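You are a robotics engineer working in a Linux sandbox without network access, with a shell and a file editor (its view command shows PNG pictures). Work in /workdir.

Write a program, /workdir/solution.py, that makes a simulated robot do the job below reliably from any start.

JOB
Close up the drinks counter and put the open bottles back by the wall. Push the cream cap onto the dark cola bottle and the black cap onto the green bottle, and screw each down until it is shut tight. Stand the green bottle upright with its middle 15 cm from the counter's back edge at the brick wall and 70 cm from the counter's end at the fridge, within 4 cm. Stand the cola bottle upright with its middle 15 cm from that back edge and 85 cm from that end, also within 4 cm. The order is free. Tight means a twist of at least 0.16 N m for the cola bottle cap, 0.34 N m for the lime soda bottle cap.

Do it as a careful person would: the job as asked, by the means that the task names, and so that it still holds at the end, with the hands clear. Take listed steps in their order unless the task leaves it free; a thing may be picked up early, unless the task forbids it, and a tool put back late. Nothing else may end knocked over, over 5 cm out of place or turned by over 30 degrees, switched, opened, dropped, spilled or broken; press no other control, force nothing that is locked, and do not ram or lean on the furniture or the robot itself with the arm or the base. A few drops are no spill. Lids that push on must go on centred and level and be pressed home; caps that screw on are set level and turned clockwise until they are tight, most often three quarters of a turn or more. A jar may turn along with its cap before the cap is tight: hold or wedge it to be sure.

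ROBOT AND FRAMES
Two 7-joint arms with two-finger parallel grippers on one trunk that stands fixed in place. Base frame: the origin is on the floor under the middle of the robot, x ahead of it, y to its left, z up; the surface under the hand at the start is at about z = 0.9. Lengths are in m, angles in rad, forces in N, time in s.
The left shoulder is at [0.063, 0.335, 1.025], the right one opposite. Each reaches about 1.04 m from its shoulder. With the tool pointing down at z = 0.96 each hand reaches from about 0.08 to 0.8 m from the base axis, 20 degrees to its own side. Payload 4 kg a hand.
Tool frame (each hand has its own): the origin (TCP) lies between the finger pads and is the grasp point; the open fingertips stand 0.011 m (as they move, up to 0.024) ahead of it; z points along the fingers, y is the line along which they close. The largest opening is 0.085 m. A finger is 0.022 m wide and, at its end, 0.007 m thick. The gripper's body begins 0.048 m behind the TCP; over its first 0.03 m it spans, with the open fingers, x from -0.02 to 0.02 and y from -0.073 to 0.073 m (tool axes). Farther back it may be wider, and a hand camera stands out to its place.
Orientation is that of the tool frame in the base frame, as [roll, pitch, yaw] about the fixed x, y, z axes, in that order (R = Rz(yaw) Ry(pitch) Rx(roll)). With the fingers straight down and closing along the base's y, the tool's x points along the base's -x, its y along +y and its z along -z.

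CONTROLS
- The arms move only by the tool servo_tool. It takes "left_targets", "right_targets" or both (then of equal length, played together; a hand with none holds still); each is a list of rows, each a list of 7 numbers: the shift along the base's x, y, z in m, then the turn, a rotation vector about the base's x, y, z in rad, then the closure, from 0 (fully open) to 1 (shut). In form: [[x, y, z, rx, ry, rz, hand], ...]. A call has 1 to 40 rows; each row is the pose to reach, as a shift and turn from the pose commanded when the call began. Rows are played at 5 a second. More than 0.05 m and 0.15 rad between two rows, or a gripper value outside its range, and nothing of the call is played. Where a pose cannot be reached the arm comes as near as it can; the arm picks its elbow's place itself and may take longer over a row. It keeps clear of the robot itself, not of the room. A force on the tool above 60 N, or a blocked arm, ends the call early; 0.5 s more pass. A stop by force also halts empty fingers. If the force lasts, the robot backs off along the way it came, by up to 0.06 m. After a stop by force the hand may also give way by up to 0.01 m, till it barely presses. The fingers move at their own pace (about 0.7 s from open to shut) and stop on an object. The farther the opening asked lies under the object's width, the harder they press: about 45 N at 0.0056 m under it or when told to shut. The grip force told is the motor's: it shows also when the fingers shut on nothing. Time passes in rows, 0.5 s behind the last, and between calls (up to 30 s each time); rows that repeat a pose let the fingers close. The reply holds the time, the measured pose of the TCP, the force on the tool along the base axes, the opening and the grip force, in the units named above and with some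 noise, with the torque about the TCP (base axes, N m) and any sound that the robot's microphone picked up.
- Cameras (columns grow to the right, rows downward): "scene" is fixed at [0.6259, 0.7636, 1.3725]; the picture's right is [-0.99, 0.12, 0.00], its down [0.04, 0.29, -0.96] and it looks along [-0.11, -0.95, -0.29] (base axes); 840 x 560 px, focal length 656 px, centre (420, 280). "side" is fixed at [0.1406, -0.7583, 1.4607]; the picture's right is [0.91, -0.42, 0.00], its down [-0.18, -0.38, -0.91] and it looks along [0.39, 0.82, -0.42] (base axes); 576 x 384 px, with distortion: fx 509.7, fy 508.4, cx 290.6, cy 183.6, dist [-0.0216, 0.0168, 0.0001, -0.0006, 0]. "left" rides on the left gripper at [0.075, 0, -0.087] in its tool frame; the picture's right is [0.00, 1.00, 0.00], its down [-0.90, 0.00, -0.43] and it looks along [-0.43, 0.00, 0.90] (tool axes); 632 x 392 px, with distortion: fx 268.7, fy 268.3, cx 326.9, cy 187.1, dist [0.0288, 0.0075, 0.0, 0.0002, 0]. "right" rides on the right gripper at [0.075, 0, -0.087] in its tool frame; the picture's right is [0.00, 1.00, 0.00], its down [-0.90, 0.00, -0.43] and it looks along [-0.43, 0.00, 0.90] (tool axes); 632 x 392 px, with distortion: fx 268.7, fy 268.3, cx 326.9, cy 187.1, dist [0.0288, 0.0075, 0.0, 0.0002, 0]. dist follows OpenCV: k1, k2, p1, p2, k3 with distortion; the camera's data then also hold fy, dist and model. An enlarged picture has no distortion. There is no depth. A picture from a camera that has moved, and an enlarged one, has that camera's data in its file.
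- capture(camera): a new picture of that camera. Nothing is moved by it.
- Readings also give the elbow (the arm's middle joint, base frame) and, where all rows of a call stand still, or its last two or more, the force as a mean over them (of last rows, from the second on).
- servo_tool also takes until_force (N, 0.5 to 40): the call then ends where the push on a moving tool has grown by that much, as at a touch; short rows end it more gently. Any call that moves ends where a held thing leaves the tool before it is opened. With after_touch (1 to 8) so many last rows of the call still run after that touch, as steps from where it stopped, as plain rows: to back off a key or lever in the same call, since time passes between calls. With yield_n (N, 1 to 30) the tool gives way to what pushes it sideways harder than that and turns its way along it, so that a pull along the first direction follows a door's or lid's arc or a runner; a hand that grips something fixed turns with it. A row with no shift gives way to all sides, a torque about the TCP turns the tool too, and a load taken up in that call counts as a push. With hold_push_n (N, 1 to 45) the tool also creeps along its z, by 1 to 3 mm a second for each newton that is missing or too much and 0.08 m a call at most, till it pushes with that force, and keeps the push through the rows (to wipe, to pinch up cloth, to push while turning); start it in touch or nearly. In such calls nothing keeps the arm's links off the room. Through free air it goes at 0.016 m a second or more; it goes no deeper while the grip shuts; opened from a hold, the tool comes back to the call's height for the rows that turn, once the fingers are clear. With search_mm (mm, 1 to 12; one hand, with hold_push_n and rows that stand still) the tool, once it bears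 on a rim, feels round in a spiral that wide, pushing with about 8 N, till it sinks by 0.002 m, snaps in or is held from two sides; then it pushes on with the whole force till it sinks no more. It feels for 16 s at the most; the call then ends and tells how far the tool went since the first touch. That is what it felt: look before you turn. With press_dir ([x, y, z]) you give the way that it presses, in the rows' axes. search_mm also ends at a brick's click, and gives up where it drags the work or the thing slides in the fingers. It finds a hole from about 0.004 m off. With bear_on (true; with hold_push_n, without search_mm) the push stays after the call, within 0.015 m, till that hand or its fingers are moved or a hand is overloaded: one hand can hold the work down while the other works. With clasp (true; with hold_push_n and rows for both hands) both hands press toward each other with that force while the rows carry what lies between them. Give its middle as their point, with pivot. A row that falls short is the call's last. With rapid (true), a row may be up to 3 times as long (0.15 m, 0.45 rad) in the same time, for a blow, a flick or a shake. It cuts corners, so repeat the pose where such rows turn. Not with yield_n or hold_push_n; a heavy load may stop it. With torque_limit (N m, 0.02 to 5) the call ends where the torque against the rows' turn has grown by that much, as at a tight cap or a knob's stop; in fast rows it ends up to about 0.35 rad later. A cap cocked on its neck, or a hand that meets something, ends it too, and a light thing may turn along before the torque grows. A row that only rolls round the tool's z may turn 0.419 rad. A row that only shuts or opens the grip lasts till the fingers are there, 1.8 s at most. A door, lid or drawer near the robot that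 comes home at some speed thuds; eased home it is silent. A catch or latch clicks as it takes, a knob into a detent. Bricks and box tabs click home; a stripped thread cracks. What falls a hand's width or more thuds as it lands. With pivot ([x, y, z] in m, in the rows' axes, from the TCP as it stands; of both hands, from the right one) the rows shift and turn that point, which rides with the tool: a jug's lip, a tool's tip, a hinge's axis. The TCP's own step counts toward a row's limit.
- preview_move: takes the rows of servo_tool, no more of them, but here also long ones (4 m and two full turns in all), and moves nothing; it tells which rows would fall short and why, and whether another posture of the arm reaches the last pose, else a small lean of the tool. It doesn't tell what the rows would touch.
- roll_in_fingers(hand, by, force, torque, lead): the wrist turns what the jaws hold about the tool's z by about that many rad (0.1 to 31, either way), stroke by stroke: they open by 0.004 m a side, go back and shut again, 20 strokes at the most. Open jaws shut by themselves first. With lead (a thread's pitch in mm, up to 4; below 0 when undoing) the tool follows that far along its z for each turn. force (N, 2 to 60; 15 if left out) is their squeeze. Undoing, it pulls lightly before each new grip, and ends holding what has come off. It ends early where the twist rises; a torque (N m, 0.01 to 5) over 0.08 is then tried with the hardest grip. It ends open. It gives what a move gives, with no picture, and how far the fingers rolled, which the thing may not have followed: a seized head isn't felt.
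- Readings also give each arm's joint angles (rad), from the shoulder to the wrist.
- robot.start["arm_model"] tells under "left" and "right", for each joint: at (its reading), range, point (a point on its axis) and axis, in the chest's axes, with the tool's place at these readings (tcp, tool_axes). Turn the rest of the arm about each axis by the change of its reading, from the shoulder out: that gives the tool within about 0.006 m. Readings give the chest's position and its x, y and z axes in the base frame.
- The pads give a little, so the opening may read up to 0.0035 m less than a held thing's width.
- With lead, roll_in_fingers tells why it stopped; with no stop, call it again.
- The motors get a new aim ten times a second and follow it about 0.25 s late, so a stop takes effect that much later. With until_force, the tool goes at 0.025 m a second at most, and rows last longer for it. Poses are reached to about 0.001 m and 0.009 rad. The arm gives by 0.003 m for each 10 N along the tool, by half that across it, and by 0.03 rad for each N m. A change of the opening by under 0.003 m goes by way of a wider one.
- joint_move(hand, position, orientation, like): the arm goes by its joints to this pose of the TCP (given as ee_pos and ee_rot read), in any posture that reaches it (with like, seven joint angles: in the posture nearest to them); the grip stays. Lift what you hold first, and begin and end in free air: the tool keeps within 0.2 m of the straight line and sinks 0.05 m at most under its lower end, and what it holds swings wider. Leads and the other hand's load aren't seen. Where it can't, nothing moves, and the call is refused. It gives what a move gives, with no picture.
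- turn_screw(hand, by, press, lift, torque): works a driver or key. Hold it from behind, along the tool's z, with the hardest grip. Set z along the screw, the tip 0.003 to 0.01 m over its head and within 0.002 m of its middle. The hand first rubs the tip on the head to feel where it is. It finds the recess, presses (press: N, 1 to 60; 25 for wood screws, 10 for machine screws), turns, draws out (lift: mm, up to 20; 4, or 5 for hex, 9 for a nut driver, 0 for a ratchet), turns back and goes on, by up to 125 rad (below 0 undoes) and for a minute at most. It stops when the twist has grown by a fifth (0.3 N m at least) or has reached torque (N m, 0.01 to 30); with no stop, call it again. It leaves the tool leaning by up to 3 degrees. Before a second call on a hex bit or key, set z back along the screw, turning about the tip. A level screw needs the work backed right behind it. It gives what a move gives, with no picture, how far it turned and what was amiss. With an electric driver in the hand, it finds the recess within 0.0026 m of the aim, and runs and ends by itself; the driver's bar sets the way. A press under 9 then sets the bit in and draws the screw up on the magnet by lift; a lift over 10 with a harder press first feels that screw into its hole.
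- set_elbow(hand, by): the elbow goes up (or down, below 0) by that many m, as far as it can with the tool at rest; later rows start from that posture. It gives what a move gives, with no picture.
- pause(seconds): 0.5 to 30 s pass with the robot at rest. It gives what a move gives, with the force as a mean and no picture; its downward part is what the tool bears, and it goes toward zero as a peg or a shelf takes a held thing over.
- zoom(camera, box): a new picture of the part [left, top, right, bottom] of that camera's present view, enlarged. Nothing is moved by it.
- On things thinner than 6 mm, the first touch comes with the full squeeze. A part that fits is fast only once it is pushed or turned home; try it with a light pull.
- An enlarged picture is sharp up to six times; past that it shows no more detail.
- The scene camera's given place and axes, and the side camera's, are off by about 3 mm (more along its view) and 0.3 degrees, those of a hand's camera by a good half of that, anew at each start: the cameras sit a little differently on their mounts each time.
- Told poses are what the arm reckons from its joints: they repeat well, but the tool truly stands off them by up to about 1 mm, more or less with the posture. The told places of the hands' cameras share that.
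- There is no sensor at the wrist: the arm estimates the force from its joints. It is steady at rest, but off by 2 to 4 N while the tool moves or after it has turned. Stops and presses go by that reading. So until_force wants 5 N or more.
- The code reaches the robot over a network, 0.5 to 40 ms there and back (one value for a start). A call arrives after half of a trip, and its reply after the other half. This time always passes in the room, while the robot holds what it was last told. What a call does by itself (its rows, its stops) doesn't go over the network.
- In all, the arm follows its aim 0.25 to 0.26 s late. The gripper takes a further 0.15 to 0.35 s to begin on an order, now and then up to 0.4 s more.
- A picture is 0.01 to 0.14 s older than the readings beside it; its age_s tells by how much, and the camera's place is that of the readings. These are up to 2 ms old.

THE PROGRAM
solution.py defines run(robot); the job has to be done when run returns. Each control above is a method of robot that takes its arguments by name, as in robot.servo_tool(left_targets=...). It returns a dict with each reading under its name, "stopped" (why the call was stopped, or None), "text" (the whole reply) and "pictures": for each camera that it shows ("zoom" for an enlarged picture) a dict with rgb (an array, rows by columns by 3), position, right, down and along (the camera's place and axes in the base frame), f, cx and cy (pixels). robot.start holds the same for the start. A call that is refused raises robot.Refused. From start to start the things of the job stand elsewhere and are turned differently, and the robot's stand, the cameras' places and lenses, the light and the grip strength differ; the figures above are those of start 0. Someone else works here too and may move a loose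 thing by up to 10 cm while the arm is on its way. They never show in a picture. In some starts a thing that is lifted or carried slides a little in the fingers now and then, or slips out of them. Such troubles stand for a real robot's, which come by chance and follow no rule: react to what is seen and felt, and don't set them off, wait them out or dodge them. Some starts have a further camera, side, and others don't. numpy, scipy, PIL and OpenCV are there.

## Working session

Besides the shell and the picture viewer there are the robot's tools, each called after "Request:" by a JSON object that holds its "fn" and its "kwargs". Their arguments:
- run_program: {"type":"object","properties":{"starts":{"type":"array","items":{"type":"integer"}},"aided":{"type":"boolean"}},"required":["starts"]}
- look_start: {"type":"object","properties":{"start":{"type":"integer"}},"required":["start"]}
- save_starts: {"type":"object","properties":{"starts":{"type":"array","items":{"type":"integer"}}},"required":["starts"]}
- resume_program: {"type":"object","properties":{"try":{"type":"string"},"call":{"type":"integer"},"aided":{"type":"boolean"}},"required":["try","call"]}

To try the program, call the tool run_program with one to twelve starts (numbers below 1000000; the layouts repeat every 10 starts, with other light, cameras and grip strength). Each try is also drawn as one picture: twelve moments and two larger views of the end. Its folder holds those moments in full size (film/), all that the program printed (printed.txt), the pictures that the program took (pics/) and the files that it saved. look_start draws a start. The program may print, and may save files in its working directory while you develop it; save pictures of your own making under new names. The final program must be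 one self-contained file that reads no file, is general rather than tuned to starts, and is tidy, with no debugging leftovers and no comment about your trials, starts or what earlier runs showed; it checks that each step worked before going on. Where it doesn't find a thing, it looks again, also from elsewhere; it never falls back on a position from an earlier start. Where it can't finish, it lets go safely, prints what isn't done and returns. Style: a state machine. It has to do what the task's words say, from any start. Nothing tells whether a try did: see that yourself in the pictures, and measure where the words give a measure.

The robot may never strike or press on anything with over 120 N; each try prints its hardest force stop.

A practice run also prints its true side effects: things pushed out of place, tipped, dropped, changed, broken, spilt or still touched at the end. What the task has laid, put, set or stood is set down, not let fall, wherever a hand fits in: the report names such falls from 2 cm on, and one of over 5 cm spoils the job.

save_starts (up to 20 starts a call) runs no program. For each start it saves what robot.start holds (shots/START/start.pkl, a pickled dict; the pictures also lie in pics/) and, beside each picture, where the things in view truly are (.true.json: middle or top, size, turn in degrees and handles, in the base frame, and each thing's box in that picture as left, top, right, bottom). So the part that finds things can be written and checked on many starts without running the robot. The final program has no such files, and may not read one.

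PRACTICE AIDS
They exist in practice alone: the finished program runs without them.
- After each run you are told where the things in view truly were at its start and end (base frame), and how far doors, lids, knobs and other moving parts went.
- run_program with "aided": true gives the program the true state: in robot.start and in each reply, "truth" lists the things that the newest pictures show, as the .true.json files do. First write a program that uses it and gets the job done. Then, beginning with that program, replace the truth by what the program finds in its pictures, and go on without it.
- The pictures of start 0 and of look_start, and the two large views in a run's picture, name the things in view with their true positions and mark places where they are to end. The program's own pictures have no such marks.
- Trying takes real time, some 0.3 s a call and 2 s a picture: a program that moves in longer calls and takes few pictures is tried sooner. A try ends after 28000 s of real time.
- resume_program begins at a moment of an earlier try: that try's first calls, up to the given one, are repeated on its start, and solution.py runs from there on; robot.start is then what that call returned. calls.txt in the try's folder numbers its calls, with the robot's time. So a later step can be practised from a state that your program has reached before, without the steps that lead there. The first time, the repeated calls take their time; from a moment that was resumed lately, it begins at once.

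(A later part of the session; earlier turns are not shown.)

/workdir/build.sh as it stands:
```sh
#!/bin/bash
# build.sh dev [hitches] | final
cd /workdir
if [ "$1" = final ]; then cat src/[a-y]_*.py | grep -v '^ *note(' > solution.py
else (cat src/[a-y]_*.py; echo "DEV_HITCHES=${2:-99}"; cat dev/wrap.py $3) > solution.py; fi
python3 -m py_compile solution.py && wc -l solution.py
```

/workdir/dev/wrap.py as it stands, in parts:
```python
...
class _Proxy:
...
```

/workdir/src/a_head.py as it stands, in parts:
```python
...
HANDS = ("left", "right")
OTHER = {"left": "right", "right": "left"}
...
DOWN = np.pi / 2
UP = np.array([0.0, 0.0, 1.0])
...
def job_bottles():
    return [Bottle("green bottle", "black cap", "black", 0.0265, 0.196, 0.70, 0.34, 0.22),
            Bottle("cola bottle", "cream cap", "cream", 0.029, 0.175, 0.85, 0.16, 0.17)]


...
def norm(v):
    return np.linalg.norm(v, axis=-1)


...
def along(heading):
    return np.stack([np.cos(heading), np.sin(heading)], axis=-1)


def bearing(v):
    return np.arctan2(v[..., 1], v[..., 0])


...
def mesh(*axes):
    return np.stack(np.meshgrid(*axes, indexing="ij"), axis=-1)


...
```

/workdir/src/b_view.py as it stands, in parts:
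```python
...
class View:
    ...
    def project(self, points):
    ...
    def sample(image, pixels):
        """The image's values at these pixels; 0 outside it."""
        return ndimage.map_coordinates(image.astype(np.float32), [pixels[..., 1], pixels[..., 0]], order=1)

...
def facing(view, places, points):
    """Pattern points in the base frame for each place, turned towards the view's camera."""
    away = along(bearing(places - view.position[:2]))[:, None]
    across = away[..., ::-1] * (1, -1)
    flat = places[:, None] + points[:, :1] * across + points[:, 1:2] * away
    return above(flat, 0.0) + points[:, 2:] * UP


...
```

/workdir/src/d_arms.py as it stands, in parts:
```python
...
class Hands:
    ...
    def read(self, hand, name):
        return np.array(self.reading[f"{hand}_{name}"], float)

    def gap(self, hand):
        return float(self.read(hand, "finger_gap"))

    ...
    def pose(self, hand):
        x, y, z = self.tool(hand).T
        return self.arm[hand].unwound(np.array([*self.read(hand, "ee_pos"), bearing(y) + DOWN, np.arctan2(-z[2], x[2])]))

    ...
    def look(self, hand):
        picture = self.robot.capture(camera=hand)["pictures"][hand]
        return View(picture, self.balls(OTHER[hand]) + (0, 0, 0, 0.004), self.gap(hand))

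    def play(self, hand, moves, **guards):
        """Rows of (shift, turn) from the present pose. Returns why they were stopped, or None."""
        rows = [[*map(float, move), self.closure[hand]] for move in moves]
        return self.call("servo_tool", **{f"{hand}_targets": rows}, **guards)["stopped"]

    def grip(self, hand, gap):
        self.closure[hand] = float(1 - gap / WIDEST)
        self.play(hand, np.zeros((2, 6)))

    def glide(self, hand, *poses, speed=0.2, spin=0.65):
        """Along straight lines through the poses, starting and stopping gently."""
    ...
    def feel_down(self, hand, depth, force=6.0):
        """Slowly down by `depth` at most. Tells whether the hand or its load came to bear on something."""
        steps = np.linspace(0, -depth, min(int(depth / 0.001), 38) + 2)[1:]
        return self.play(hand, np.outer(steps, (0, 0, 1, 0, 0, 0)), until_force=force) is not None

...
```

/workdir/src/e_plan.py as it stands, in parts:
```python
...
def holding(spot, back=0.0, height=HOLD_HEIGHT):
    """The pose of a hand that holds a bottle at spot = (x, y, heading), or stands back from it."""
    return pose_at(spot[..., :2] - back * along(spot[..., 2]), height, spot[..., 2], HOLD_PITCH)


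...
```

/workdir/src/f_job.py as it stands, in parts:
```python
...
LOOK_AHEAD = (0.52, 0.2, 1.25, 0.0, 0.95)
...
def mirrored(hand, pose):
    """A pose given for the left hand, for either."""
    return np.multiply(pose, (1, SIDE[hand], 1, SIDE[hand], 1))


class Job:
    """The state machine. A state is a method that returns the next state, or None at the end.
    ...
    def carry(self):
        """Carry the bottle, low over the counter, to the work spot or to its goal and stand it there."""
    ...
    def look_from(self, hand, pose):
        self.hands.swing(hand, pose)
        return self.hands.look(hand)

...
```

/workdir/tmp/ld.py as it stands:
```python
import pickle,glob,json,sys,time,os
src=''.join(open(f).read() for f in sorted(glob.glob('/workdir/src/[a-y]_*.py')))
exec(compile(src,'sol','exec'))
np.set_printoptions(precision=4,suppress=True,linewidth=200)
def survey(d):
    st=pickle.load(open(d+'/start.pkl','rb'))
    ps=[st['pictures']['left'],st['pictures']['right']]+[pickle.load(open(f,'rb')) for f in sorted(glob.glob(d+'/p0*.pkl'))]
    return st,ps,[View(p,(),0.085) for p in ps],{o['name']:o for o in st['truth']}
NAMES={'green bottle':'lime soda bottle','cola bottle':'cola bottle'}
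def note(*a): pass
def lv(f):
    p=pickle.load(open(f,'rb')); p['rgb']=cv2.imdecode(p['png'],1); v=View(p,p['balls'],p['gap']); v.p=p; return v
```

```bash
cd /workdir && cat > dev/seg.py <<'E'
def run(robot):
    robot = _Proxy(robot)
    job = Job(robot); H = job.hands
    h = 'left'; H.closure[h] = 1.0
    p0 = H.pose(h); p1 = holding(np.array([0.8962, -0.017, -0.3]), height=0.082)
    H.look(h)
    for p in np.linspace(p0, p1, 9)[1:]:
        H.glide(h, p, speed=0.1, spin=0.4); H.look(h)
    # drag on the counter
    H.feel_down(h, 0.02); H.grip(h, 0.066); H.glide(h, p1 - (0, 0, 0.0, 0, 0), speed=0.04); H.grip(h, 0.0); H.look(h)
    for p in np.linspace(p1, p0, 5)[1:]:
        H.glide(h, p, speed=0.1, spin=0.4); H.look(h)
    H.glide(h, p1, speed=0.1, spin=0.4); H.look(h)
E
./build.sh dev 6 dev/seg.py
```

```text
1382 solution.py
```

Request:
{"fn": "resume_program", "kwargs": {"try": "013_start12", "call": 180, "aided": true}}

```text
start 12: the program ran to its end; ended at 422 s after 32 calls; force stops 0; side effects: cola bottle is still touched; picture: runs/019_start12/film.png
truly, at the start (base frame, m): cola bottle middle [0.285, -0.159, 0.987], turned 67.0 degrees; lime soda bottle middle [0.402, -0.277, 0.998], turned 120.0 degrees; counter top [0.61, 0.087, 0.9], turned -90.0 degrees; cola bottle cap middle [0.328, 0.1, 0.907], turned -90.0 degrees; lime soda bottle cap middle [0.328, -0.26, 0.907], turned -90.0 degrees; mug middle [0.65, 0.3, 0.947], turned -110.0 degrees; coffee jar lid middle [0.8, 0.285, 1.053], turned -90.0 degrees
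truly, at the end (base frame, m): cola bottle middle [0.896, -0.016, 0.988], turned 148.0 degrees; lime soda bottle middle [0.898, -0.165, 0.998], turned -153.0 degrees; counter top [0.61, 0.087, 0.9], turned -90.0 degrees; cola bottle cap middle [0.897, -0.016, 1.072], turned 10.0 degrees; lime soda bottle cap middle [0.898, -0.165, 1.092], turned -97.0 degrees; coffee jar middle [0.8, 0.285, 0.981], turned -90.0 degrees; coffee jar lid middle [0.8, 0.285, 1.053], turned -90.0 degrees; water bottle middle [0.857, -0.374, 1.003], turned -85.0 degrees; water bottle cap middle [0.857, -0.374, 1.104], turned -85.0 degrees; stirrer tub lid middle [0.579, -0.361, 0.904], turned -90.0 degrees; mug middle [0.65, 0.3, 0.947], turned -110.0 degrees; coffee stirrer middle [0.757, -0.415, 0.958], turned 28.0 degrees; coffee stirrer middle [0.741, -0.412, 0.959], turned 52.0 degrees; coffee stirrer middle [0.768, -0.423, 0.959], turned 37.0 degrees; coffee stirrer middle [0.74, -0.415, 0.959], turned 58.0 degrees; coffee stirrer middle [0.763, -0.427, 0.955], turned 4.0 degrees
truly, parts that move: second wide unit drawer slides from 0 (shut) to 685 (open) mm: 0 at the start, 0 to 0 on the way, 0 at the end
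```

```bash
cd /workdir && grep -vE "cap|view|look|lime" runs/019_start12/log.txt | cut -c1-130
```

```text
      T cola bottle [0.527, -0.04, 1.0] yaw 87.0 tilt 0
2 t=385.9 glide L [0.5735, -0.0377, 0.9823] F[1.0, -1.7, -5.0] M[-0.44, -0.24, 0.08] gap 0.0552 27.0N el [0.36 0.28 1.31]
      T cola bottle [0.574, -0.036, 0.999] yaw 95.0 tilt 0
      T cola bottle [0.573, -0.036, 0.999] yaw 95.0 tilt 0
4 t=387.6 glide L [0.6186, -0.0358, 0.9832] F[1.7, -1.6, -3.9] M[-0.14, 0.07, -0.06] gap 0.0552 26.7N el [0.36 0.26 1.31]
      T cola bottle [0.618, -0.035, 1.0] yaw 102.0 tilt 0
6 t=389.2 glide L [0.6652, -0.0325, 0.9828] F[1.1, -0.5, -4.0] M[-0.21, 0.03, -0.13] gap 0.0552 26.6N el [0.36 0.25 1.31]
      T cola bottle [0.665, -0.031, 1.0] yaw 110.0 tilt 0
8 t=390.8 glide L [0.7122, -0.0289, 0.9822] F[0.2, -2.1, -4.8] M[-0.27, -0.19, 0.12] gap 0.0552 26.7N el [0.37 0.24 1.3 ]
      T cola bottle [0.712, -0.028, 1.0] yaw 118.0 tilt 0
10 t=392.4 glide L [0.7573, -0.0264, 0.9823] F[1.9, -0.7, -4.5] M[-0.16, -0.14, 0.13] gap 0.0552 26.7N el [0.37 0.22 1.29]
      T cola bottle [0.757, -0.025, 0.999] yaw 125.0 tilt 0
12 t=394.1 glide L [0.8043, -0.0235, 0.983] F[2.3, -0.9, -3.6] M[-0.09, 0.18, -0.02] gap 0.0552 26.6N el [0.37 0.2  1.28]
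      T cola bottle [0.804, -0.022, 1.0] yaw 133.0 tilt 0
14 t=396.4 glide L [0.8505, -0.0181, 0.982] F[3.1, 0.5, -3.6] M[-0.38, -0.06, -0.23] gap 0.0552 26.3N el [0.38 0.17 1.26]
      T cola bottle [0.85, -0.017, 0.999] yaw 140.0 tilt 0
16 t=398.2 glide L [0.8957, -0.0171, 0.9819] F[2.4, -0.2, -4.3] M[-0.37, 0.04, -0.04] gap 0.0552 26.3N el [0.38 0.14 1.23]
      T cola bottle [0.895, -0.016, 0.999] yaw 148.0 tilt 0
18 t=402.6 feel_down L [0.896, -0.0168, 0.9702] F[-0.4, -0.9, 1.4] M[0.17, 0.22, 0.15] gap 0.0552 26.3N el [0.38 0.14 1.22]
      STOP stopped in row 18 (left hand): the force on the tool changed by as much as was asked; the commanded pose now lies on th
      T cola bottle [0.895, -0.016, 0.988] yaw 148.0 tilt 0
19 t=404.6 grip L [0.8956, -0.018, 0.9703] F[-0.4, -0.5, 0.3] M[0.16, 0.0, 0.12] gap 0.066 0.1N el [0.38 0.14 1.22]
      T cola bottle [0.896, -0.016, 0.987] yaw 148.0 tilt 0
20 t=406.0 glide L [0.8962, -0.0166, 0.9812] F[-0.5, 0.7, 0.3] M[0.17, -0.1, -0.04] gap 0.066 0.0N el [0.38 0.14 1.23]
21 t=408.0 grip L [0.8962, -0.0167, 0.9816] F[-1.2, -0.2, 0.3] M[0.2, -0.13, 0.16] gap 0.0552 27.5N el [0.38 0.14 1.23]
23 t=410.1 glide L [0.8029, -0.0236, 0.9815] F[-1.4, -2.3, 1.6] M[0.25, 0.25, 0.18] gap 0.0552 27.8N el [0.37 0.2  1.27]
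      T cola bottle [0.803, -0.022, 0.988] yaw 133.0 tilt 0
25 t=412.2 glide L [0.7125, -0.0291, 0.9825] F[-1.0, -2.6, -2.2] M[0.36, -0.22, 0.22] gap 0.0552 27.4N el [0.37 0.24 1.3 ]
      T cola bottle [0.712, -0.028, 0.989] yaw 118.0 tilt 1
27 t=414.2 glide L [0.6191, -0.0356, 0.9837] F[-0.4, -1.3, -1.8] M[0.37, 0.02, 0.07] gap 0.0552 27.8N el [0.36 0.27 1.31]
      T cola bottle [0.619, -0.034, 0.99] yaw 102.0 tilt 0
29 t=416.2 glide L [0.5265, -0.0408, 0.983] F[-2.9, -0.7, -3.1] M[0.31, -0.3, 0.53] gap 0.0552 28.3N el [0.36 0.28 1.31]
      T cola bottle [0.527, -0.04, 0.989] yaw 87.0 tilt 1
31 t=421.8 glide L [0.8968, -0.0164, 0.9821] F[0.3, -0.6, -1.6] M[0.29, 0.26, 0.0] gap 0.0552 27.7N el [0.38 0.14 1.23]
      T cola bottle [0.896, -0.016, 0.988] yaw 148.0 tilt 1
```

```bash
cd /workdir && cat tmp/pm.py; cat > dev/seg.py <<'E'
def run(robot):
    robot = _Proxy(robot)
    job = Job(robot); H = job.hands
    h = 'left'; H.closure[h] = 1.0
    H.look(h); H.look('right')
    H.feel_down(h, 0.02)
    H.look(h)
    job.look_from('right', mirrored('right', LOOK_AHEAD))
E
./build.sh dev 6 dev/seg.py; python3 - <<'E'
exec(open('/workdir/tmp/ld.py').read())
fs=['runs/013_start12/v043_carry.pkl','runs/019_start12/v010_look.pkl','runs/013_start12/v013_carry.pkl','runs/013_start12/v022_carry.pkl']
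ims=[lv(f).p['rgb'][...,::-1] for f in fs]
cv2.imwrite('tmp/m.png',np.vstack([np.hstack(ims[:2]),np.hstack(ims[2:])]))
E
```

```text
import pickle,sys,glob,numpy as np,cv2,os
# montage of pickled pictures: pm.py out cols scale files...
out,cols,W=sys.argv[1],int(sys.argv[2]),int(sys.argv[3]); ims=[]
for f in sys.argv[4:]:
    p=pickle.load(open(f,'rb')) if f.endswith('pkl') else 0; im=(p['rgb'] if 'rgb' in p else cv2.imdecode(p['png'],1))[:,:,::-1].copy() if f.endswith('pkl') else cv2.imread(f)
    H=int(W*392/632); s=min(W/im.shape[1],H/im.shape[0])
    im=cv2.resize(im,None,fx=s,fy=s,interpolation=cv2.INTER_AREA); o=np.zeros((H,W,3),np.uint8); o[:im.shape[0],:im.shape[1]]=im[:H,:W]
    cv2.putText(o,f.split('/')[1][-9:]+' '+os.path.basename(f)[:-4],(5,16),0,0.5,(0,255,255),1); ims.append(o)
while len(ims)%cols: ims.append(ims[0]*0)
cv2.imwrite(out,np.vstack([np.hstack(ims[i:i+cols]) for i in range(0,len(ims),cols)]))
1377 solution.py
```

View /workdir/tmp/m.png

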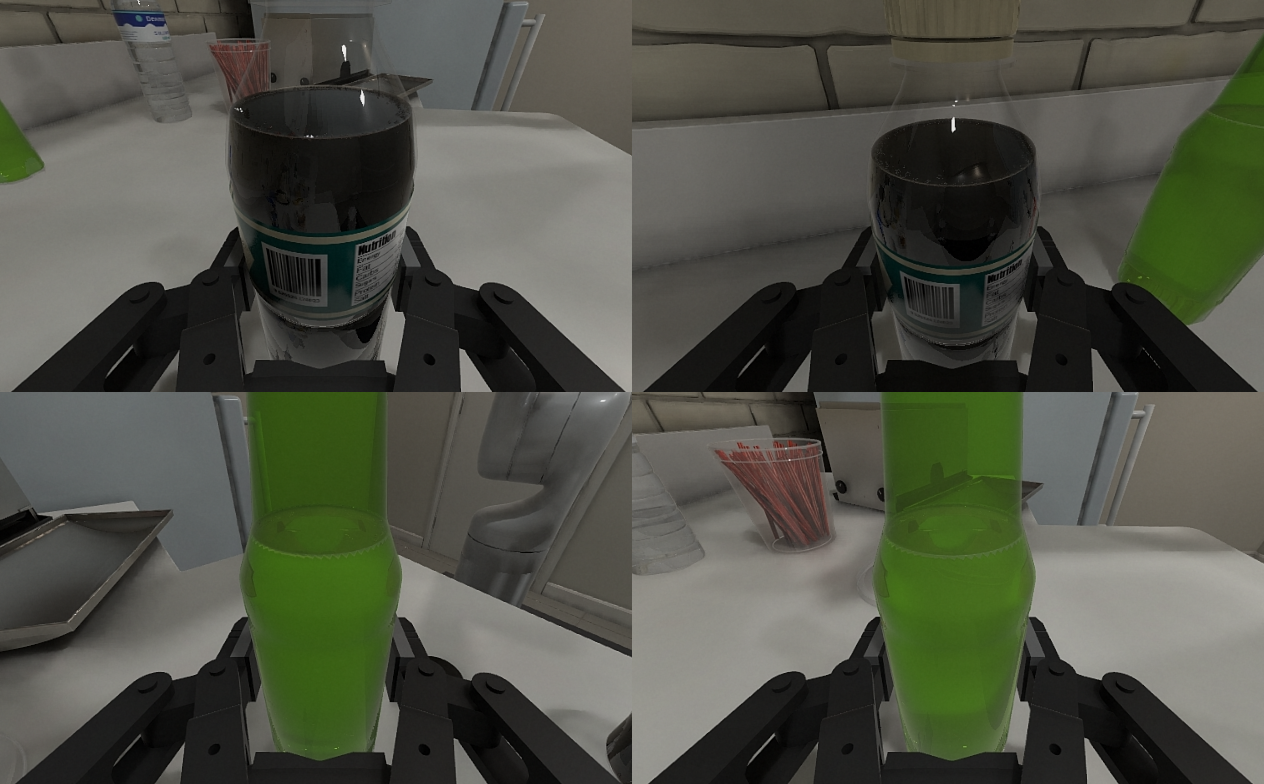

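```bash
cd /workdir && cat > dev/tilt.py <<'E'
def run(robot):
    robot = _Proxy(robot)
    job = Job(robot); H = job.hands
    h = min(HANDS, key=lambda k: H.pose(k)[2]); o = OTHER[h]; H.closure[h] = 1.0
    p0 = H.pose(h); g = H.gap(h)
    H.look(h)
    def lean(d, under):
        H.grip(h, g - under)
        H.play(h, np.linspace((0, 0, -0.001, 0, 0, 0), (*(d * along(p0[3])), -0.005, 0, 0, 0), 10))
        H.grip(h, 0.0)
        H.glide(h, H.pose(h) + (0, 0, 0.008, 0, 0), speed=0.04)
        H.look(h)
        H.feel_down(h, 0.02)
    for under, seq in ((0.002, (0.012, 0.012, -0.024)), (0.002, (-0.015, 0.015)), (0.0012, (0.03, -0.03)), (0.0012, (-0.028, 0.028))):
        H.grip(h, 0.07)
        H.glide(h, H.pose(h) * (1, 1, 0, 1, 1) + (0, 0, 0.982, 0, 0), speed=0.04)
        H.grip(h, 0.0); H.look(h)
        for d in seq: lean(d, under)
E
./build.sh dev 6 dev/tilt.py
```

```text
1387 solution.py
```

Request:
{"fn": "resume_program", "kwargs": {"try": "013_start19", "call": 31, "aided": true}}

```text
start 19: the program ran to its end; ended at 190 s after 71 calls; force stops 0; side effects: cola bottle is still touched; picture: runs/020_start19/film.png
truly, at the start (base frame, m): cola bottle middle [0.518, 0.062, 0.987], turned -165.0 degrees; lime soda bottle middle [0.635, 0.037, 0.998], turned 14.0 degrees; counter top [0.61, 0.187, 0.9], turned -90.0 degrees; lime soda bottle cap middle [0.41, -0.195, 0.907], turned -90.0 degrees; cola bottle cap middle [0.41, 0.165, 0.907], turned -90.0 degrees; stirrer tub lid middle [0.579, -0.261, 0.904], turned -90.0 degrees
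truly, at the end (base frame, m): cola bottle middle [0.543, 0.07, 0.99], turned -145.0 degrees; lime soda bottle middle [0.635, 0.037, 0.998], turned 14.0 degrees; counter top [0.61, 0.187, 0.9], turned -90.0 degrees; cola bottle cap middle [0.41, 0.165, 0.907], turned -90.0 degrees; top wide unit drawer middle [0.561, -0.105, 0.776], slid to 0.0 (shut 0.0, open 0.685); stirrer tub lid middle [0.579, -0.261, 0.904], turned -90.0 degrees; mug middle [0.65, 0.4, 0.947], turned -110.0 degrees; second wide unit drawer middle [0.561, -0.105, 0.632], slid to 0.0 (shut 0.0, open 0.685); coffee jar lid middle [0.8, 0.385, 1.053], turned -90.0 degrees; coffee jar middle [0.8, 0.385, 0.981], turned -90.0 degrees; paper cup middle [0.55, 0.53, 0.956], turned -90.0 degrees; coffee stirrer middle [0.741, -0.312, 0.959], turned 52.0 degrees; coffee stirrer middle [0.74, -0.315, 0.959], turned 58.0 degrees; coffee stirrer middle [0.728, -0.322, 0.958], turned 84.0 degrees; coffee stirrer middle [0.736, -0.323, 0.956], turned 93.0 degrees; coffee stirrer middle [0.718, -0.333, 0.958], turned 105.0 degrees
truly, parts that move: top wide unit drawer slides from 0 (shut) to 685 (open) mm: 0 at the start, 0 to 0 on the way, 0 at the end; second wide unit drawer slides from 0 (shut) to 685 (open) mm: 0 at the start, 0 to 0 on the way, 0 at the end
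```

```bash
cd /workdir && grep -E "T cola bottle \[|lean [LR]|lean/grip|view" runs/020_start19/log.txt | sed 's/ el .*//; s/ M\[.*\] gap/ gap/' | cut -c1-130
```

```text
      T cola bottle [0.518, 0.065, 0.987] yaw -163.0 tilt 0
      view 1
      view 2
6 t=90.0 lean/grip R [0.5164, 0.0665, 0.982] F[-1.3, -3.1, 0.8] gap 0.0566 9.0N
7 t=92.5 lean R [0.528, 0.0672, 0.9818] F[-2.0, -3.8, 8.8] gap 0.0562 7.4N
      T cola bottle [0.529, 0.066, 0.989] yaw -160.0 tilt 7
8 t=93.9 lean/grip R [0.5281, 0.067, 0.9817] F[-1.6, -3.9, 8.9] gap 0.0562 36.8N
      T cola bottle [0.529, 0.066, 0.991] yaw -160.0 tilt 7
      view 3
      T cola bottle [0.529, 0.067, 0.989] yaw -160.0 tilt 7
12 t=99.0 lean/grip R [0.5282, 0.0678, 0.9819] F[0.1, -0.6, 0.8] gap 0.0562 5.5N
13 t=101.7 lean R [0.5398, 0.0693, 0.9799] F[2.3, 1.4, 0.9] gap 0.0558 3.3N
      T cola bottle [0.54, 0.068, 0.99] yaw -157.0 tilt 14
14 t=103.0 lean/grip R [0.5396, 0.0693, 0.9799] F[1.7, 1.6, 0.2] gap 0.0554 37.3N
      T cola bottle [0.54, 0.068, 0.998] yaw -157.0 tilt 14
      T cola bottle [0.54, 0.069, 0.998] yaw -157.0 tilt 14
      view 4
      T cola bottle [0.541, 0.069, 0.99] yaw -157.0 tilt 14
18 t=109.0 lean/grip R [0.5396, 0.0696, 0.9802] F[2.3, 0.9, 0.4] gap 0.0558 1.3N
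      T cola bottle [0.522, 0.066, 0.988] yaw -157.0 tilt 2
19 t=111.5 lean R [0.5165, 0.0664, 0.9752] F[2.4, -1.9, 0.5] gap 0.0554 0.8N
      T cola bottle [0.515, 0.065, 0.988] yaw -157.0 tilt 1
20 t=113.0 lean/grip R [0.5163, 0.0662, 0.975] F[2.3, -1.7, 0.6] gap 0.0554 37.1N
      T cola bottle [0.516, 0.065, 0.988] yaw -157.0 tilt 0
      T cola bottle [0.516, 0.065, 0.995] yaw -157.0 tilt 0
      view 5
      T cola bottle [0.516, 0.065, 0.988] yaw -157.0 tilt 0
      T cola bottle [0.516, 0.065, 0.987] yaw -157.0 tilt 0
      view 6
28 t=123.8 lean/grip R [0.5161, 0.0659, 0.9821] F[-1.9, 1.1, -0.4] gap 0.0554 3.4N
29 t=126.3 lean R [0.5029, 0.0636, 0.9803] F[0.6, -0.5, 5.5] gap 0.0554 3.6N
      T cola bottle [0.504, 0.063, 0.989] yaw -157.0 tilt 7
30 t=127.6 lean/grip R [0.5025, 0.0638, 0.98] F[-0.7, -1.3, 4.4] gap 0.0554 37.8N
      T cola bottle [0.504, 0.063, 0.989] yaw -157.0 tilt 8
      T cola bottle [0.503, 0.063, 0.993] yaw -157.0 tilt 7
      view 7
      T cola bottle [0.503, 0.063, 0.989] yaw -157.0 tilt 7
34 t=133.2 lean/grip R [0.502, 0.064, 0.98] F[-0.1, -1.0, -0.5] gap 0.0558 3.9N
      T cola bottle [0.514, 0.065, 0.988] yaw -157.0 tilt 0
35 t=135.7 lean R [0.5159, 0.066, 0.979] F[0.2, -2.5, 6.9] gap 0.0558 4.0N
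      T cola bottle [0.528, 0.067, 0.99] yaw -156.0 tilt 9
36 t=137.0 lean/grip R [0.5157, 0.066, 0.9785] F[0.7, 0.2, 7.3] gap 0.0558 37.8N
      T cola bottle [0.529, 0.067, 0.993] yaw -155.0 tilt 9
      view 8
      T cola bottle [0.528, 0.067, 0.99] yaw -156.0 tilt 8
      T cola bottle [0.515, 0.065, 0.988] yaw -156.0 tilt 0
      T cola bottle [0.515, 0.065, 0.987] yaw -156.0 tilt 0
      view 9
44 t=147.2 lean/grip R [0.5154, 0.0663, 0.9809] F[-0.8, -0.7, -1.8] gap 0.0558 1.0N
45 t=149.7 lean R [0.5453, 0.0703, 0.9769] F[-3.8, -2.9, 1.1] gap 0.0558 1.0N
      T cola bottle [0.527, 0.067, 0.989] yaw -157.0 tilt 7
46 t=151.0 lean/grip R [0.5456, 0.0704, 0.977] F[-1.9, -2.5, -0.8] gap 0.0562 37.7N
      T cola bottle [0.528, 0.067, 0.989] yaw -157.0 tilt 7
      T cola bottle [0.528, 0.067, 0.997] yaw -157.0 tilt 7
      view 10
      T cola bottle [0.528, 0.067, 0.989] yaw -157.0 tilt 7
50 t=157.0 lean/grip R [0.5455, 0.0705, 0.977] F[-0.9, 3.3, -0.8] gap 0.0558 0.3N
51 t=159.5 lean R [0.516, 0.0661, 0.9727] F[2.4, 0.9, -1.8] gap 0.0558 0.5N
      T cola bottle [0.517, 0.065, 0.987] yaw -156.0 tilt 0
52 t=160.8 lean/grip R [0.5162, 0.0663, 0.9719] F[2.0, 0.7, -1.8] gap 0.0554 38.5N
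      T cola bottle [0.517, 0.065, 0.995] yaw -156.0 tilt 0
      view 11
      T cola bottle [0.517, 0.065, 0.988] yaw -156.0 tilt 0
      T cola bottle [0.517, 0.065, 0.987] yaw -156.0 tilt 0
      T cola bottle [0.517, 0.065, 0.987] yaw -157.0 tilt 0
      view 12
60 t=171.4 lean/grip R [0.5164, 0.0665, 0.9823] F[1.9, -1.6, 1.6] gap 0.0558 0.2N
61 t=173.9 lean R [0.4887, 0.0622, 0.9769] F[1.7, -2.3, 2.1] gap 0.0558 1.7N
      T cola bottle [0.499, 0.063, 0.99] yaw -156.0 tilt 10
62 t=175.2 lean/grip R [0.4887, 0.0622, 0.9767] F[2.0, -1.9, 0.9] gap 0.0558 37.2N
      T cola bottle [0.5, 0.063, 0.99] yaw -156.0 tilt 10
      T cola bottle [0.499, 0.063, 0.997] yaw -156.0 tilt 10
      T cola bottle [0.499, 0.063, 0.998] yaw -156.0 tilt 10
      view 13
      T cola bottle [0.5, 0.063, 0.99] yaw -156.0 tilt 10
66 t=180.9 lean/grip R [0.4888, 0.0616, 0.9769] F[-1.9, -1.5, 4.2] gap 0.0562 0.0N
      T cola bottle [0.516, 0.064, 0.988] yaw -154.0 tilt 0
67 t=183.9 lean R [0.5165, 0.0657, 0.9746] F[-2.9, -2.0, 8.0] gap 0.0566 6.8N
      T cola bottle [0.543, 0.069, 0.99] yaw -145.0 tilt 16
68 t=185.3 lean/grip R [0.5167, 0.0662, 0.9746] F[-3.4, -2.3, 8.0] gap 0.0566 37.5N
      T cola bottle [0.543, 0.07, 0.99] yaw -145.0 tilt 17
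      T cola bottle [0.543, 0.07, 0.994] yaw -145.0 tilt 17
      view 14
      T cola bottle [0.543, 0.07, 0.99] yaw -145.0 tilt 17
```

```bash
cd /workdir && cat > tmp/t20.py <<'E'
exec(open('/workdir/tmp/ld.py').read())
def hand_pose(v):
    # tool axes from camera axes
    cam=np.array([[0,1,0],[-0.9,0,-0.43],[-0.43,0,0.9]]); cam/=norm(cam)[:,None]
    R=v.axes.T@cam
    p=v.position-R@(0.075,0,-0.087); x,y,z=R.T
    return np.array([*p,bearing(y)+DOWN,np.arctan2(-z[2],x[2])])
def held(v):
    P=hand_pose(v)
    for b in job_bottles():
        o=v.p['truth'].get(NAMES[b.name])
        if o and norm(np.array(o['centre'][:2])-P[:2])<0.04 and P[2]<1.01 and v.p['gap']<0.06: return b,o,P
if __name__=='__main__':
  for name in ('cola bottle','green bottle'):
    hs=np.arange(0.0,0.17,0.005); out=[]
    for f in sorted(glob.glob('runs/013_*/v*carry.pkl')+glob.glob('runs/01[5679]_*/v*.pkl')):
        v=lv(f); h=held(v)
        if not h or h[0].name!=name or h[1]['tilt']>0: continue
        b,o,P=h; xy=np.array(o['centre'][:2]); z0=o['centre'][2]-b.height/2-0.9
        cue=v.cues['green' if 'green' in name else 'dim']
        rs=np.arange(0.008,0.036,0.0002); d=norm(xy-v.position[:2]); row=[]
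        for hh in hs:
            e=[]
            for s in (-1,1):
                pts=np.column_stack([s*rs*np.sqrt(1-(rs/d)**2),-rs*rs/d,np.full(len(rs),hh+z0)])
                val=v.sample(cue,v.project(facing(v,xy[None],pts)))[0]
                g=val[:-6]-val[6:]; k=g.argmax(); e.append(rs[k+3] if g[k]>0.35 else np.nan)
            row.append(np.mean(e))
        out.append(row)
    out=np.array(out); print(name,len(out))
    print(' '.join(f"{h:.3f}:{1000*np.nanmedian(c):.1f}({np.isfinite(c).sum()})" for h,c in zip(hs,out.T) if np.isfinite(c).any()))
E
python3 tmp/t20.py
```

```text
cola bottle 57
0.000:28.7(41) 0.005:28.4(41) 0.010:29.1(36) 0.015:27.2(14) 0.020:26.8(22) 0.025:25.4(21) 0.030:26.1(22) 0.035:26.1(40) 0.040:25.7(47) 0.045:26.6(54) 0.050:26.2(57) 0.055:26.6(57) 0.060:26.8(54) 0.065:25.5(37) 0.070:21.2(25) 0.075:19.6(27) 0.080:18.1(38) 0.085:20.6(51) 0.090:23.3(43) 0.095:28.2(47) 0.100:27.8(53) 0.105:28.4(54) 0.110:29.7(54) 0.115:29.3(55) 0.120:28.8(55) 0.125:27.8(57) 0.130:26.3(51) 0.135:24.9(43) 0.140:21.9(18) 0.145:19.5(14) 0.150:22.0(14) 0.155:19.5(19) 0.160:29.8(2) 0.165:26.9(3)
green bottle 30
0.000:23.0(21) 0.005:24.8(17) 0.010:25.1(23) 0.015:25.3(26) 0.020:25.3(28) 0.025:25.5(29) 0.030:25.4(29) 0.035:25.5(27) 0.040:25.2(23) 0.045:24.3(24) 0.050:24.6(28) 0.055:25.1(29) 0.060:25.2(29) 0.065:25.2(29) 0.070:25.3(29) 0.075:25.4(29) 0.080:25.5(29) 0.085:25.5(29) 0.090:25.6(29) 0.095:25.1(29) 0.100:25.1(29) 0.105:25.4(29) 0.110:25.6(29) 0.115:24.8(29) 0.120:22.8(29) 0.125:20.6(29) 0.130:18.9(29) 0.135:18.3(28) 0.140:17.7(28) 0.145:17.2(28) 0.150:16.7(26) 0.155:16.2(24)
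```

```bash
cd /workdir && cat > tmp/t21.py <<'E'
import sys; sys.path.insert(0,'tmp')
from t20 import *
PROF={'cola bottle':('dim',((0.02,0.026),(0.06,0.0268),(0.1,0.0278),(0.113,0.0295),(0.122,0.0286),(0.133,0.0255))),
      'green bottle':('green',((0.01,0.0252),(0.113,0.0255),(0.128,0.0192),(0.165,0.0153)))}
def fit_lean(view, bottle, pose, grip_height=0.07):
    cue,profile=PROF[bottle.name]
    heights,radii=np.transpose(profile)
    levels=np.linspace(heights[0],heights[-1],40); radii=np.interp(levels,heights,radii)
    ahead,aside=(np.append(along(pose[3]+turn),0.0) for turn in (0.0,DOWN))
    slides=mesh(np.arange(-0.026,0.027,0.002),np.arange(-0.004,0.0041,0.001),np.arange(-0.026,0.009,0.002)).reshape(-1,3)
    grips=pose[:3]+slides@[ahead,aside,UP]
    def contrast(lean):
        axis=np.sin(lean)*ahead+np.cos(lean)*UP; away=np.cross(aside,axis)
        distance=((grips-view.position)@away)[:,None,None]
        near=radii[:,None]/distance
        centres=grips[:,None]+np.outer(levels-grip_height,axis)-radii[:,None]*near*away
        total=0
        for side in (-1,1):
            on,off=(view.sample(view.cues[cue],view.project(centres+side*(radii[:,None]+m)*np.sqrt(1-near**2)*aside)) for m in (-0.0008,0.0008))
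            total=total+(on-off).mean(1)
        return total.max(),slides[total.argmax()]
    leans=np.arange(-0.6,0.61,0.04); r=[contrast(l) for l in leans]; k=np.argmax([c[0] for c in r])
    return leans[k],r[k]
from multiprocessing import Pool
def one(f):
    v=lv(f); h=held(v)
    if not h: return
    b,o,P=h; t=time.time(); l,(c,s)=fit_lean(v,b,P)
    return f[5:].replace('_start','s').replace('_carry.pkl','').replace('_look.pkl',''),b.name[0],o['tilt'],round(np.degrees(l)),round(c,2),(1000*s).round().astype(int),round(time.time()-t,1)
if __name__=='__main__':
    R=[r for r in Pool(6).map(one,sorted(glob.glob('runs/013_*/v*carry.pkl')+glob.glob('runs/01[5679]_*/v*.pkl')+glob.glob('runs/02*/v*.pkl'))) if r]
    for r in R:
        if r[2]>2 or abs(r[3])>3: print(*r)
    print(len(R), np.percentile([r[4] for r in R],[0,10,50]))
E
nproc; python3 tmp/t21.py
```

```text
2
013s10/v034 c 0 5 0.64 [-4 -3  2] 10.5
013s10/v043 c 0 5 0.73 [-4 -3  2] 9.7
013s11/v025 c 0 5 0.59 [ 4  0 -4] 12.0
013s12/v043 c 0 5 0.72 [0 2 0] 12.5
013s13/v013 c 0 5 0.76 [ 0 -1  0] 11.3
013s13/v022 c 0 5 0.71 [ 0 -1  0] 9.9
013s14/v013 c 0 7 0.79 [-2 -1  0] 9.9
013s14/v022 c 0 5 0.94 [-2 -1  0] 11.7
013s15/v043 c 0 5 0.65 [ 2 -1 -2] 9.0
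013s17/v034 c 0 5 0.84 [-2  0  0] 12.9
013s17/v055 c 0 5 0.73 [-4  2  2] 9.4
013s18/v034 c 0 5 0.6 [2 1 2] 8.9
015s19/v001 c 0 5 0.54 [-2  1  4] 10.6
015s19/v002_lean.pkl c 0 5 0.57 [-2  1  4] 9.7
015s19/v003_lean.pkl c 1 5 0.61 [-2  1  2] 12.1
015s19/v004_lean.pkl c 1 5 0.61 [-2  1  2] 9.7
015s19/v007_lean.pkl c 1 5 0.58 [-2  1  2] 9.7
015s19/v008 c 0 5 0.56 [-4  1 -4] 12.5
015s19/v009 c 0 5 0.47 [ -4   1 -10] 12.0
015s19/v010 c 0 9 0.54 [  4   2 -10] 9.9
015s19/v011 c 0 7 0.6 [4 2 0] 10.3
015s19/v012 c 0 5 0.48 [-10   1   2] 10.3
015s19/v013 c 0 5 0.48 [-2  1 -4] 8.6
015s19/v014_lean.pkl c 6 9 0.55 [-4  1 -6] 12.0
015s19/v015_lean.pkl c 14 18 0.56 [-6  2 -4] 10.9
016s12/v003_lean.pkl g 5 -34 0.0 [-26  -4 -26] 10.1
016s12/v004_lean.pkl g 11 -34 0.0 [-26  -4 -26] 10.6
016s12/v007_lean.pkl g 6 -2 0.91 [-2  2  8] 9.9
016s12/v009 g 0 -34 0.0 [-26  -4 -26] 9.9
016s12/v012 g 0 -5 0.86 [-14   2   8] 10.5
016s12/v014_lean.pkl g 8 2 0.97 [-8  2  8] 10.7
016s12/v015_lean.pkl g 18 14 0.75 [-12   2   8] 9.8
016s12/v016_lean.pkl g 0 -7 0.78 [-10   2   8] 10.3
017s19/v001 c 0 5 0.54 [-2  1  4] 9.8
017s19/v002_lean.pkl c 4 7 0.63 [-4  1  2] 12.8
017s19/v003_lean.pkl c 5 7 0.55 [-8  1  8] 9.8
017s19/v004_lean.pkl c 0 -34 0.48 [20  4 -6] 12.5
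017s19/v005_lean.pkl c 0 5 0.44 [-2  1  8] 9.9
017s19/v011 c 0 7 0.4 [8 0 4] 10.7
017s19/v014_lean.pkl c 0 -16 0.41 [  0   1 -20] 10.3
017s19/v015_lean.pkl c 0 -16 0.47 [ -4   4 -26] 10.0
019s12/v004 c 0 7 0.64 [0 2 0] 10.2
019s12/v007 c 0 5 0.6 [0 2 0] 8.2
019s12/v009 c 0 -9 0.61 [14  1 -4] 6.8
019s12/v010 c 0 -7 0.55 [ 14   2 -12] 12.4
019s12/v012 c 1 5 0.56 [  2   2 -12] 8.5
019s12/v014 c 1 5 0.63 [  0   2 -12] 7.9
019s12/v015 c 1 -7 0.56 [ 14   2 -12] 6.7
020s19/v001 c 0 5 0.54 [-2  1  4] 4.9
020s19/v002 c 0 5 0.47 [-2  1 -8] 10.2
020s19/v003_lean.pkl c 7 -23 0.57 [16  2  0] 10.5
020s19/v004_lean.pkl c 14 21 0.6 [-8  2 -4] 7.7
020s19/v005_lean.pkl c 0 5 0.45 [-4  1 -2] 8.0
020s19/v006 c 0 5 0.44 [-4  1 -8] 8.1
020s19/v007_lean.pkl c 7 -2 0.48 [ 0  1 -4] 6.5
020s19/v008_lean.pkl c 9 14 0.66 [ 6  2 -4] 3.7
020s19/v009 c 0 5 0.43 [-4  1 -8] 11.6
020s19/v010_lean.pkl c 7 0 0.43 [-14   1  -2] 8.8
020s19/v011_lean.pkl c 0 5 0.52 [-4  1  0] 7.9
020s19/v012 c 0 -11 0.39 [ -2   1 -22] 7.8
020s19/v013_lean.pkl c 10 -7 0.62 [ 8  2 -4] 7.3
020s19/v014_lean.pkl c 17 21 0.73 [18  2  4] 5.3
122 [0.    0.44  0.635]/workdir/tmp/t21.py:19: RuntimeWarning: invalid value encountered in sqrt
  on,off=(view.sample(view.cues[cue],view.project(centres+side*(radii[:,None]+m)*np.sqrt(1-near**2)*aside)) for m in (-0.0008,0.0008))
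/workdir/tmp/t21.py:19: RuntimeWarning: invalid value encountered in sqrt
  on,off=(view.sample(view.cues[cue],view.project(centres+side*(radii[:,None]+m)*np.sqrt(1-near**2)*aside)) for m in (-0.0008,0.0008))
/workdir/tmp/t21.py:19: RuntimeWarning: invalid value encountered in sqrt
  on,off=(view.sample(view.cues[cue],view.project(centres+side*(radii[:,None]+m)*np.sqrt(1-near**2)*aside)) for m in (-0.0008,0.0008))
/workdir/tmp/t21.py:19: RuntimeWarning: invalid value encountered in sqrt
  on,off=(view.sample(view.cues[cue],view.project(centres+side*(radii[:,None]+m)*np.sqrt(1-near**2)*aside)) for m in (-0.0008,0.0008))
/workdir/tmp/t21.py:19: RuntimeWarning: invalid value encountered in sqrt
  on,off=(view.sample(view.cues[cue],view.project(centres+side*(radii[:,None]+m)*np.sqrt(1-near**2)*aside)) for m in (-0.0008,0.0008))
/workdir/tmp/t21.py:19: RuntimeWarning: invalid value encountered in sqrt
  on,off=(view.sample(view.cues[cue],view.project(centres+side*(radii[:,None]+m)*np.sqrt(1-near**2)*aside)) for m in (-0.0008,0.0008))
```

```bash
cd /workdir && grep -B22 -m1 "PRINT" runs/013_start14/log.txt | grep -v " T " | cut -c1-250; grep -B6 -m1 "PRINT" runs/013_start13/log.txt | grep -v " T " | cut -c1-250
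```

```text
158 t=367.4 tighten/turn_cap R [0.4252, -0.0024, 1.094] F[-4.9, 3.4, 5.8] M[-0.76, -0.04, 0.44] gap 0.0311 29.6N el [ 0.2  -0.22  1.41]
159 t=369.4 tighten/felt_twist
160 t=371.1 tighten/grip R [0.4252, -0.0022, 1.094] F[-4.2, 2.9, -8.2] M[-0.73, -0.27, -0.22] gap 0.044 0.0N el [ 0.2  -0.22  1.41]
161 t=373.1 tighten/felt_twist
      # twist 0.525 -0.668
162 t=374.4 tighten/grip R [0.4252, -0.0021, 1.0941] F[-4.9, 3.9, -8.0] M[-0.82, -0.28, -0.19] gap 0.0311 29.8N el [ 0.2  -0.22  1.41]
163 t=388.1 tighten/turn_cap R [0.4256, -0.0013, 1.0873] F[-4.3, 0.8, 6.4] M[-0.62, 0.0, 0.31] gap 0.0311 29.4N el [ 0.18 -0.2   1.41]
164 t=389.4 tighten/turn_cap R [0.4255, -0.0014, 1.0869] F[-4.5, 1.7, 5.9] M[-0.64, -0.05, 0.34] gap 0.0308 29.8N el [ 0.18 -0.2   1.41]
165 t=391.4 tighten/felt_twist
166 t=393.3 tighten/grip R [0.4255, -0.0014, 1.087] F[-1.9, 2.9, -6.4] M[-0.62, 0.03, -0.33] gap 0.044 0.1N el [ 0.18 -0.2   1.41]
167 t=395.3 tighten/felt_twist
      # twist 0.525 -2.1517
168 t=400.4 tighten/wind_up/glide R [0.4258, -0.0047, 1.0974] F[-1.9, 3.1, -6.9] M[-0.72, 0.17, -0.31] gap 0.044 0.0N el [ 0.22 -0.25  1.4 ]
169 t=401.4 tighten/wind_up/glide R [0.4261, -0.0045, 1.0977] F[-3.1, 2.0, -7.2] M[-0.46, -0.1, -0.22] gap 0.044 0.0N el [ 0.22 -0.25  1.4 ]
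      PRINT tighten: the right hand fell short of its pose
172 t=360.1 carry/glide L [0.3747, 0.0574, 0.9825] F[0.4, 0.9, -3.3] M[-0.23, -0.03, -0.29] gap 0.0519 28.4N el [0.34 0.37 1.33]
173 t=368.3 carry/glide L [0.9522, -0.1279, 0.9739] F[-0.1, 1.9, -4.1] M[-0.33, -0.5, -0.24] gap 0.0519 28.8N el [0.41 0.13 1.14]
      PRINT carry: the left hand fell short of its pose
```

```bash
cd /workdir && python3 - <<'E'
import re,glob
for f in sorted(glob.glob('runs/013_*/log.txt')):
    o=[]
    for l in open(f):
        m=re.match(r'\d+ \S+ (set_cap|run_down|tighten)/(\S+) ([LR]) \[.*?, .*?, (.*?)\] F\[.*?, .*?, (.*?)\].* gap (\S+)',l)
        if m:
            k=m[1][0]+':'+m[2].split('/')[0][:2]
            if m[1]=='set_cap' and m[2]=='glide' and (not o or not o[-1].startswith('s:gl')): o.append('\n   '+m[3])
            if m[2]=='grip' and float(m[6])<0.04: continue
            o.append(f"{k} {float(m[5]):.0f}@{1000*(float(m[4])-1):.0f}")
    print(f[5:16],' '.join(o))
E
```

```text
013_start10 
   R s:gl -1@139 s:gl -1@127 s:fe 0@112 s:tu 9@111 s:gr 2@111 r:wi -0@103 r:tu 6@100 r:gr 3@99 t:wi 3@107 t:tu 4@106 t:tu 2@106 t:gr 2@106 t:gl 3@150 
   L s:gl 0@118 s:gl -0@106 s:fe 1@92 s:tu 7@91 s:gr 2@91 r:wi 2@82 r:tu 6@80 r:gr 2@79 t:wi 1@82 t:tu 2@83 t:tu 2@82 t:gr 2@82 t:gl 3@151
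013_start11 
   L s:gl 4@118 s:gl 3@106 s:fe 1@91 s:tu 9@91 s:gr 0@91 r:wi -0@80 r:tu 5@78 r:gr -1@78 t:wi 3@81 t:tu 4@82 t:tu 2@82 t:gr 2@82 t:gl 1@150 
   R s:gl 2@139 s:gl 1@127 s:fe -1@113 s:tu 7@112 s:gr 0@112 r:wi 0@101 r:tu 5@99 r:gr 0@99 t:wi -2@103 t:tu 0@102 t:tu -0@102 t:gr -0@102 t:gl -2@150
013_start12 
   R s:gl 1@138 s:gl 1@127 s:fe 2@113 s:tu 6@113 s:gr -1@113 r:wi 1@100 r:tu 1@90 r:gr -3@90 t:wi -3@103 t:tu -2@104 t:tu -2@104 t:gr -2@104 t:gl -3@150 
   R s:gl 0@118 s:gl -0@107 s:fe 2@91 s:tu 6@91 s:gr -2@91 r:wi -1@79 r:tu 5@72 r:gr -2@72 t:wi -1@80 t:tu -2@80 t:tu -2@79 t:gr -2@80 t:tu -3@80 t:tu -4@80 t:gr -2@79 t:tu -3@80 t:tu -4@80 t:gr -4@80 t:gl -3@150
013_start13 
   L s:gl 1@118 s:gl 1@107 s:fe -0@92 s:tu 7@91 s:gr -0@91 r:wi -0@80 r:tu 5@76 r:gr 0@76 t:wi -1@83 t:tu 1@82 t:tu 0@82 t:gr -0@82 t:gl -0@149 
   R s:gl -2@139 s:gl -3@126 s:fe -0@121 s:tu 9@112 s:gr 2@112 r:wi -1@102 r:tu 7@100 r:gr 5@99 t:wi 2@107 t:tu 3@107 t:tu 3@107 t:gr 3@107 t:tu 4@107 t:tu 3@107 t:gr 4@107 t:gl 3@150
013_start14 
   L s:gl -0@118 s:gl 0@106 s:fe 1@92 s:tu 6@91 s:gr -0@91 r:wi -0@81 r:tu 6@79 r:gr 1@79 t:wi 1@83 t:tu -0@81 t:tu -0@81 t:gr -0@81 t:gl -1@150 
   R s:gl 10@139 s:gl 10@127 s:fe 1@121 s:tu 8@113 s:gr -4@113 r:wi -0@100 r:tu 2@89 r:gr -8@89 t:wi -8@100 t:tu 5@94 t:tu 6@94 t:gr -8@94 t:tu 6@87 t:tu 6@87 t:gr -6@87 t:wi -7@97 t:wi -7@98 r:wi 1@106 r:tu 5@101 r:gr 1@101 t:wi 1@105 t:tu 1@102 t:tu 1@102 t:gr 1@102 t:gl 3@150
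013_start15 
   R s:gl -0@140 s:gl -0@127 s:fe -1@113 s:tu 8@112 s:gr 1@112 r:wi -0@102 r:tu 5@99 r:gr 1@99 t:wi 2@105 t:tu 3@104 t:tu 2@104 t:gr 4@104 t:gl 2@150 
   L s:gl 0@118 s:gl 2@106 s:fe -1@92 s:tu 7@91 s:gr -2@91 r:wi -2@78 r:tu 6@73 r:gr -2@73 t:wi -3@80 t:tu -3@80 t:tu -2@80 t:gr -3@80 t:gl -5@149
013_start16 
   R s:gl 2@139 s:gl 2@128 s:fe -2@112 s:tu 7@111 s:gr -2@111 r:wi -2@101 r:tu 5@95 r:gr -3@95 t:wi -4@102 t:tu -2@102 t:tu -3@102 t:gr -2@102 t:tu -1@102 t:tu -1@102 t:gr -1@102 t:gl -4@149 
   R s:gl -0@118 s:gl 1@106 s:fe 1@100 s:tu 6@91 s:gr -2@91 r:wi -2@80 r:tu 4@74 r:gr -2@74 t:wi -2@81 t:tu -2@81 t:tu -4@81 t:gr -2@82 t:gl -4@150
013_start17 
   R s:gl 0@140 s:gl -1@125 s:fe 2@110 s:tu 8@109 s:gr -0@109 r:wi 0@101 r:tu 3@96 r:gr -2@96 t:wi -2@103 t:tu -0@103 t:tu -1@103 t:gr -2@103 t:gl -2@150 
   L s:gl -4@118 s:gl -3@106 s:fe 1@100 s:tu 8@91 s:gr 0@91 r:wi 0@80 r:tu 6@76 r:gr -0@76 t:wi -1@82 t:tu 1@82 t:tu -0@82 t:gr -1@82 t:gl 0@150
013_start18 
   R s:gl -0@139 s:gl 0@127 s:fe 1@112 s:tu 8@112 s:gr -2@112 r:wi -0@100 r:tu 4@93 r:gr -4@93 t:wi -4@101 t:tu -5@101 t:tu -5@101 t:gr -5@101 t:gl -4@150 
   L s:gl 3@119 s:gl 5@106 s:fe -0@91 s:tu 8@91 s:gr -2@91 r:wi -2@79 r:tu 4@74 r:gr -2@74 t:wi -2@81 t:tu -1@81 t:tu -2@81 t:gr -4@81 t:gl -3@150
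013_start19 
   L s:gl -1@118 s:gl -1@107 s:fe 0@92 s:tu 8@92 s:gr -1@92 r:wi 1@80 r:tu 6@77 r:gr 1@77 t:wi -1@82 t:tu 0@82 t:tu -0@82 t:gr -1@82 t:gl -1@149 
   R s:gl 0@140 s:gl 0@127 s:fe 2@112 s:tu 8@111 s:gr -0@111 r:wi 0@101 r:tu 8@97 r:gr -0@97 t:wi -2@100 t:tu -2@101 t:tu -1@101 t:gr -2@101 t:gl -2@150
```

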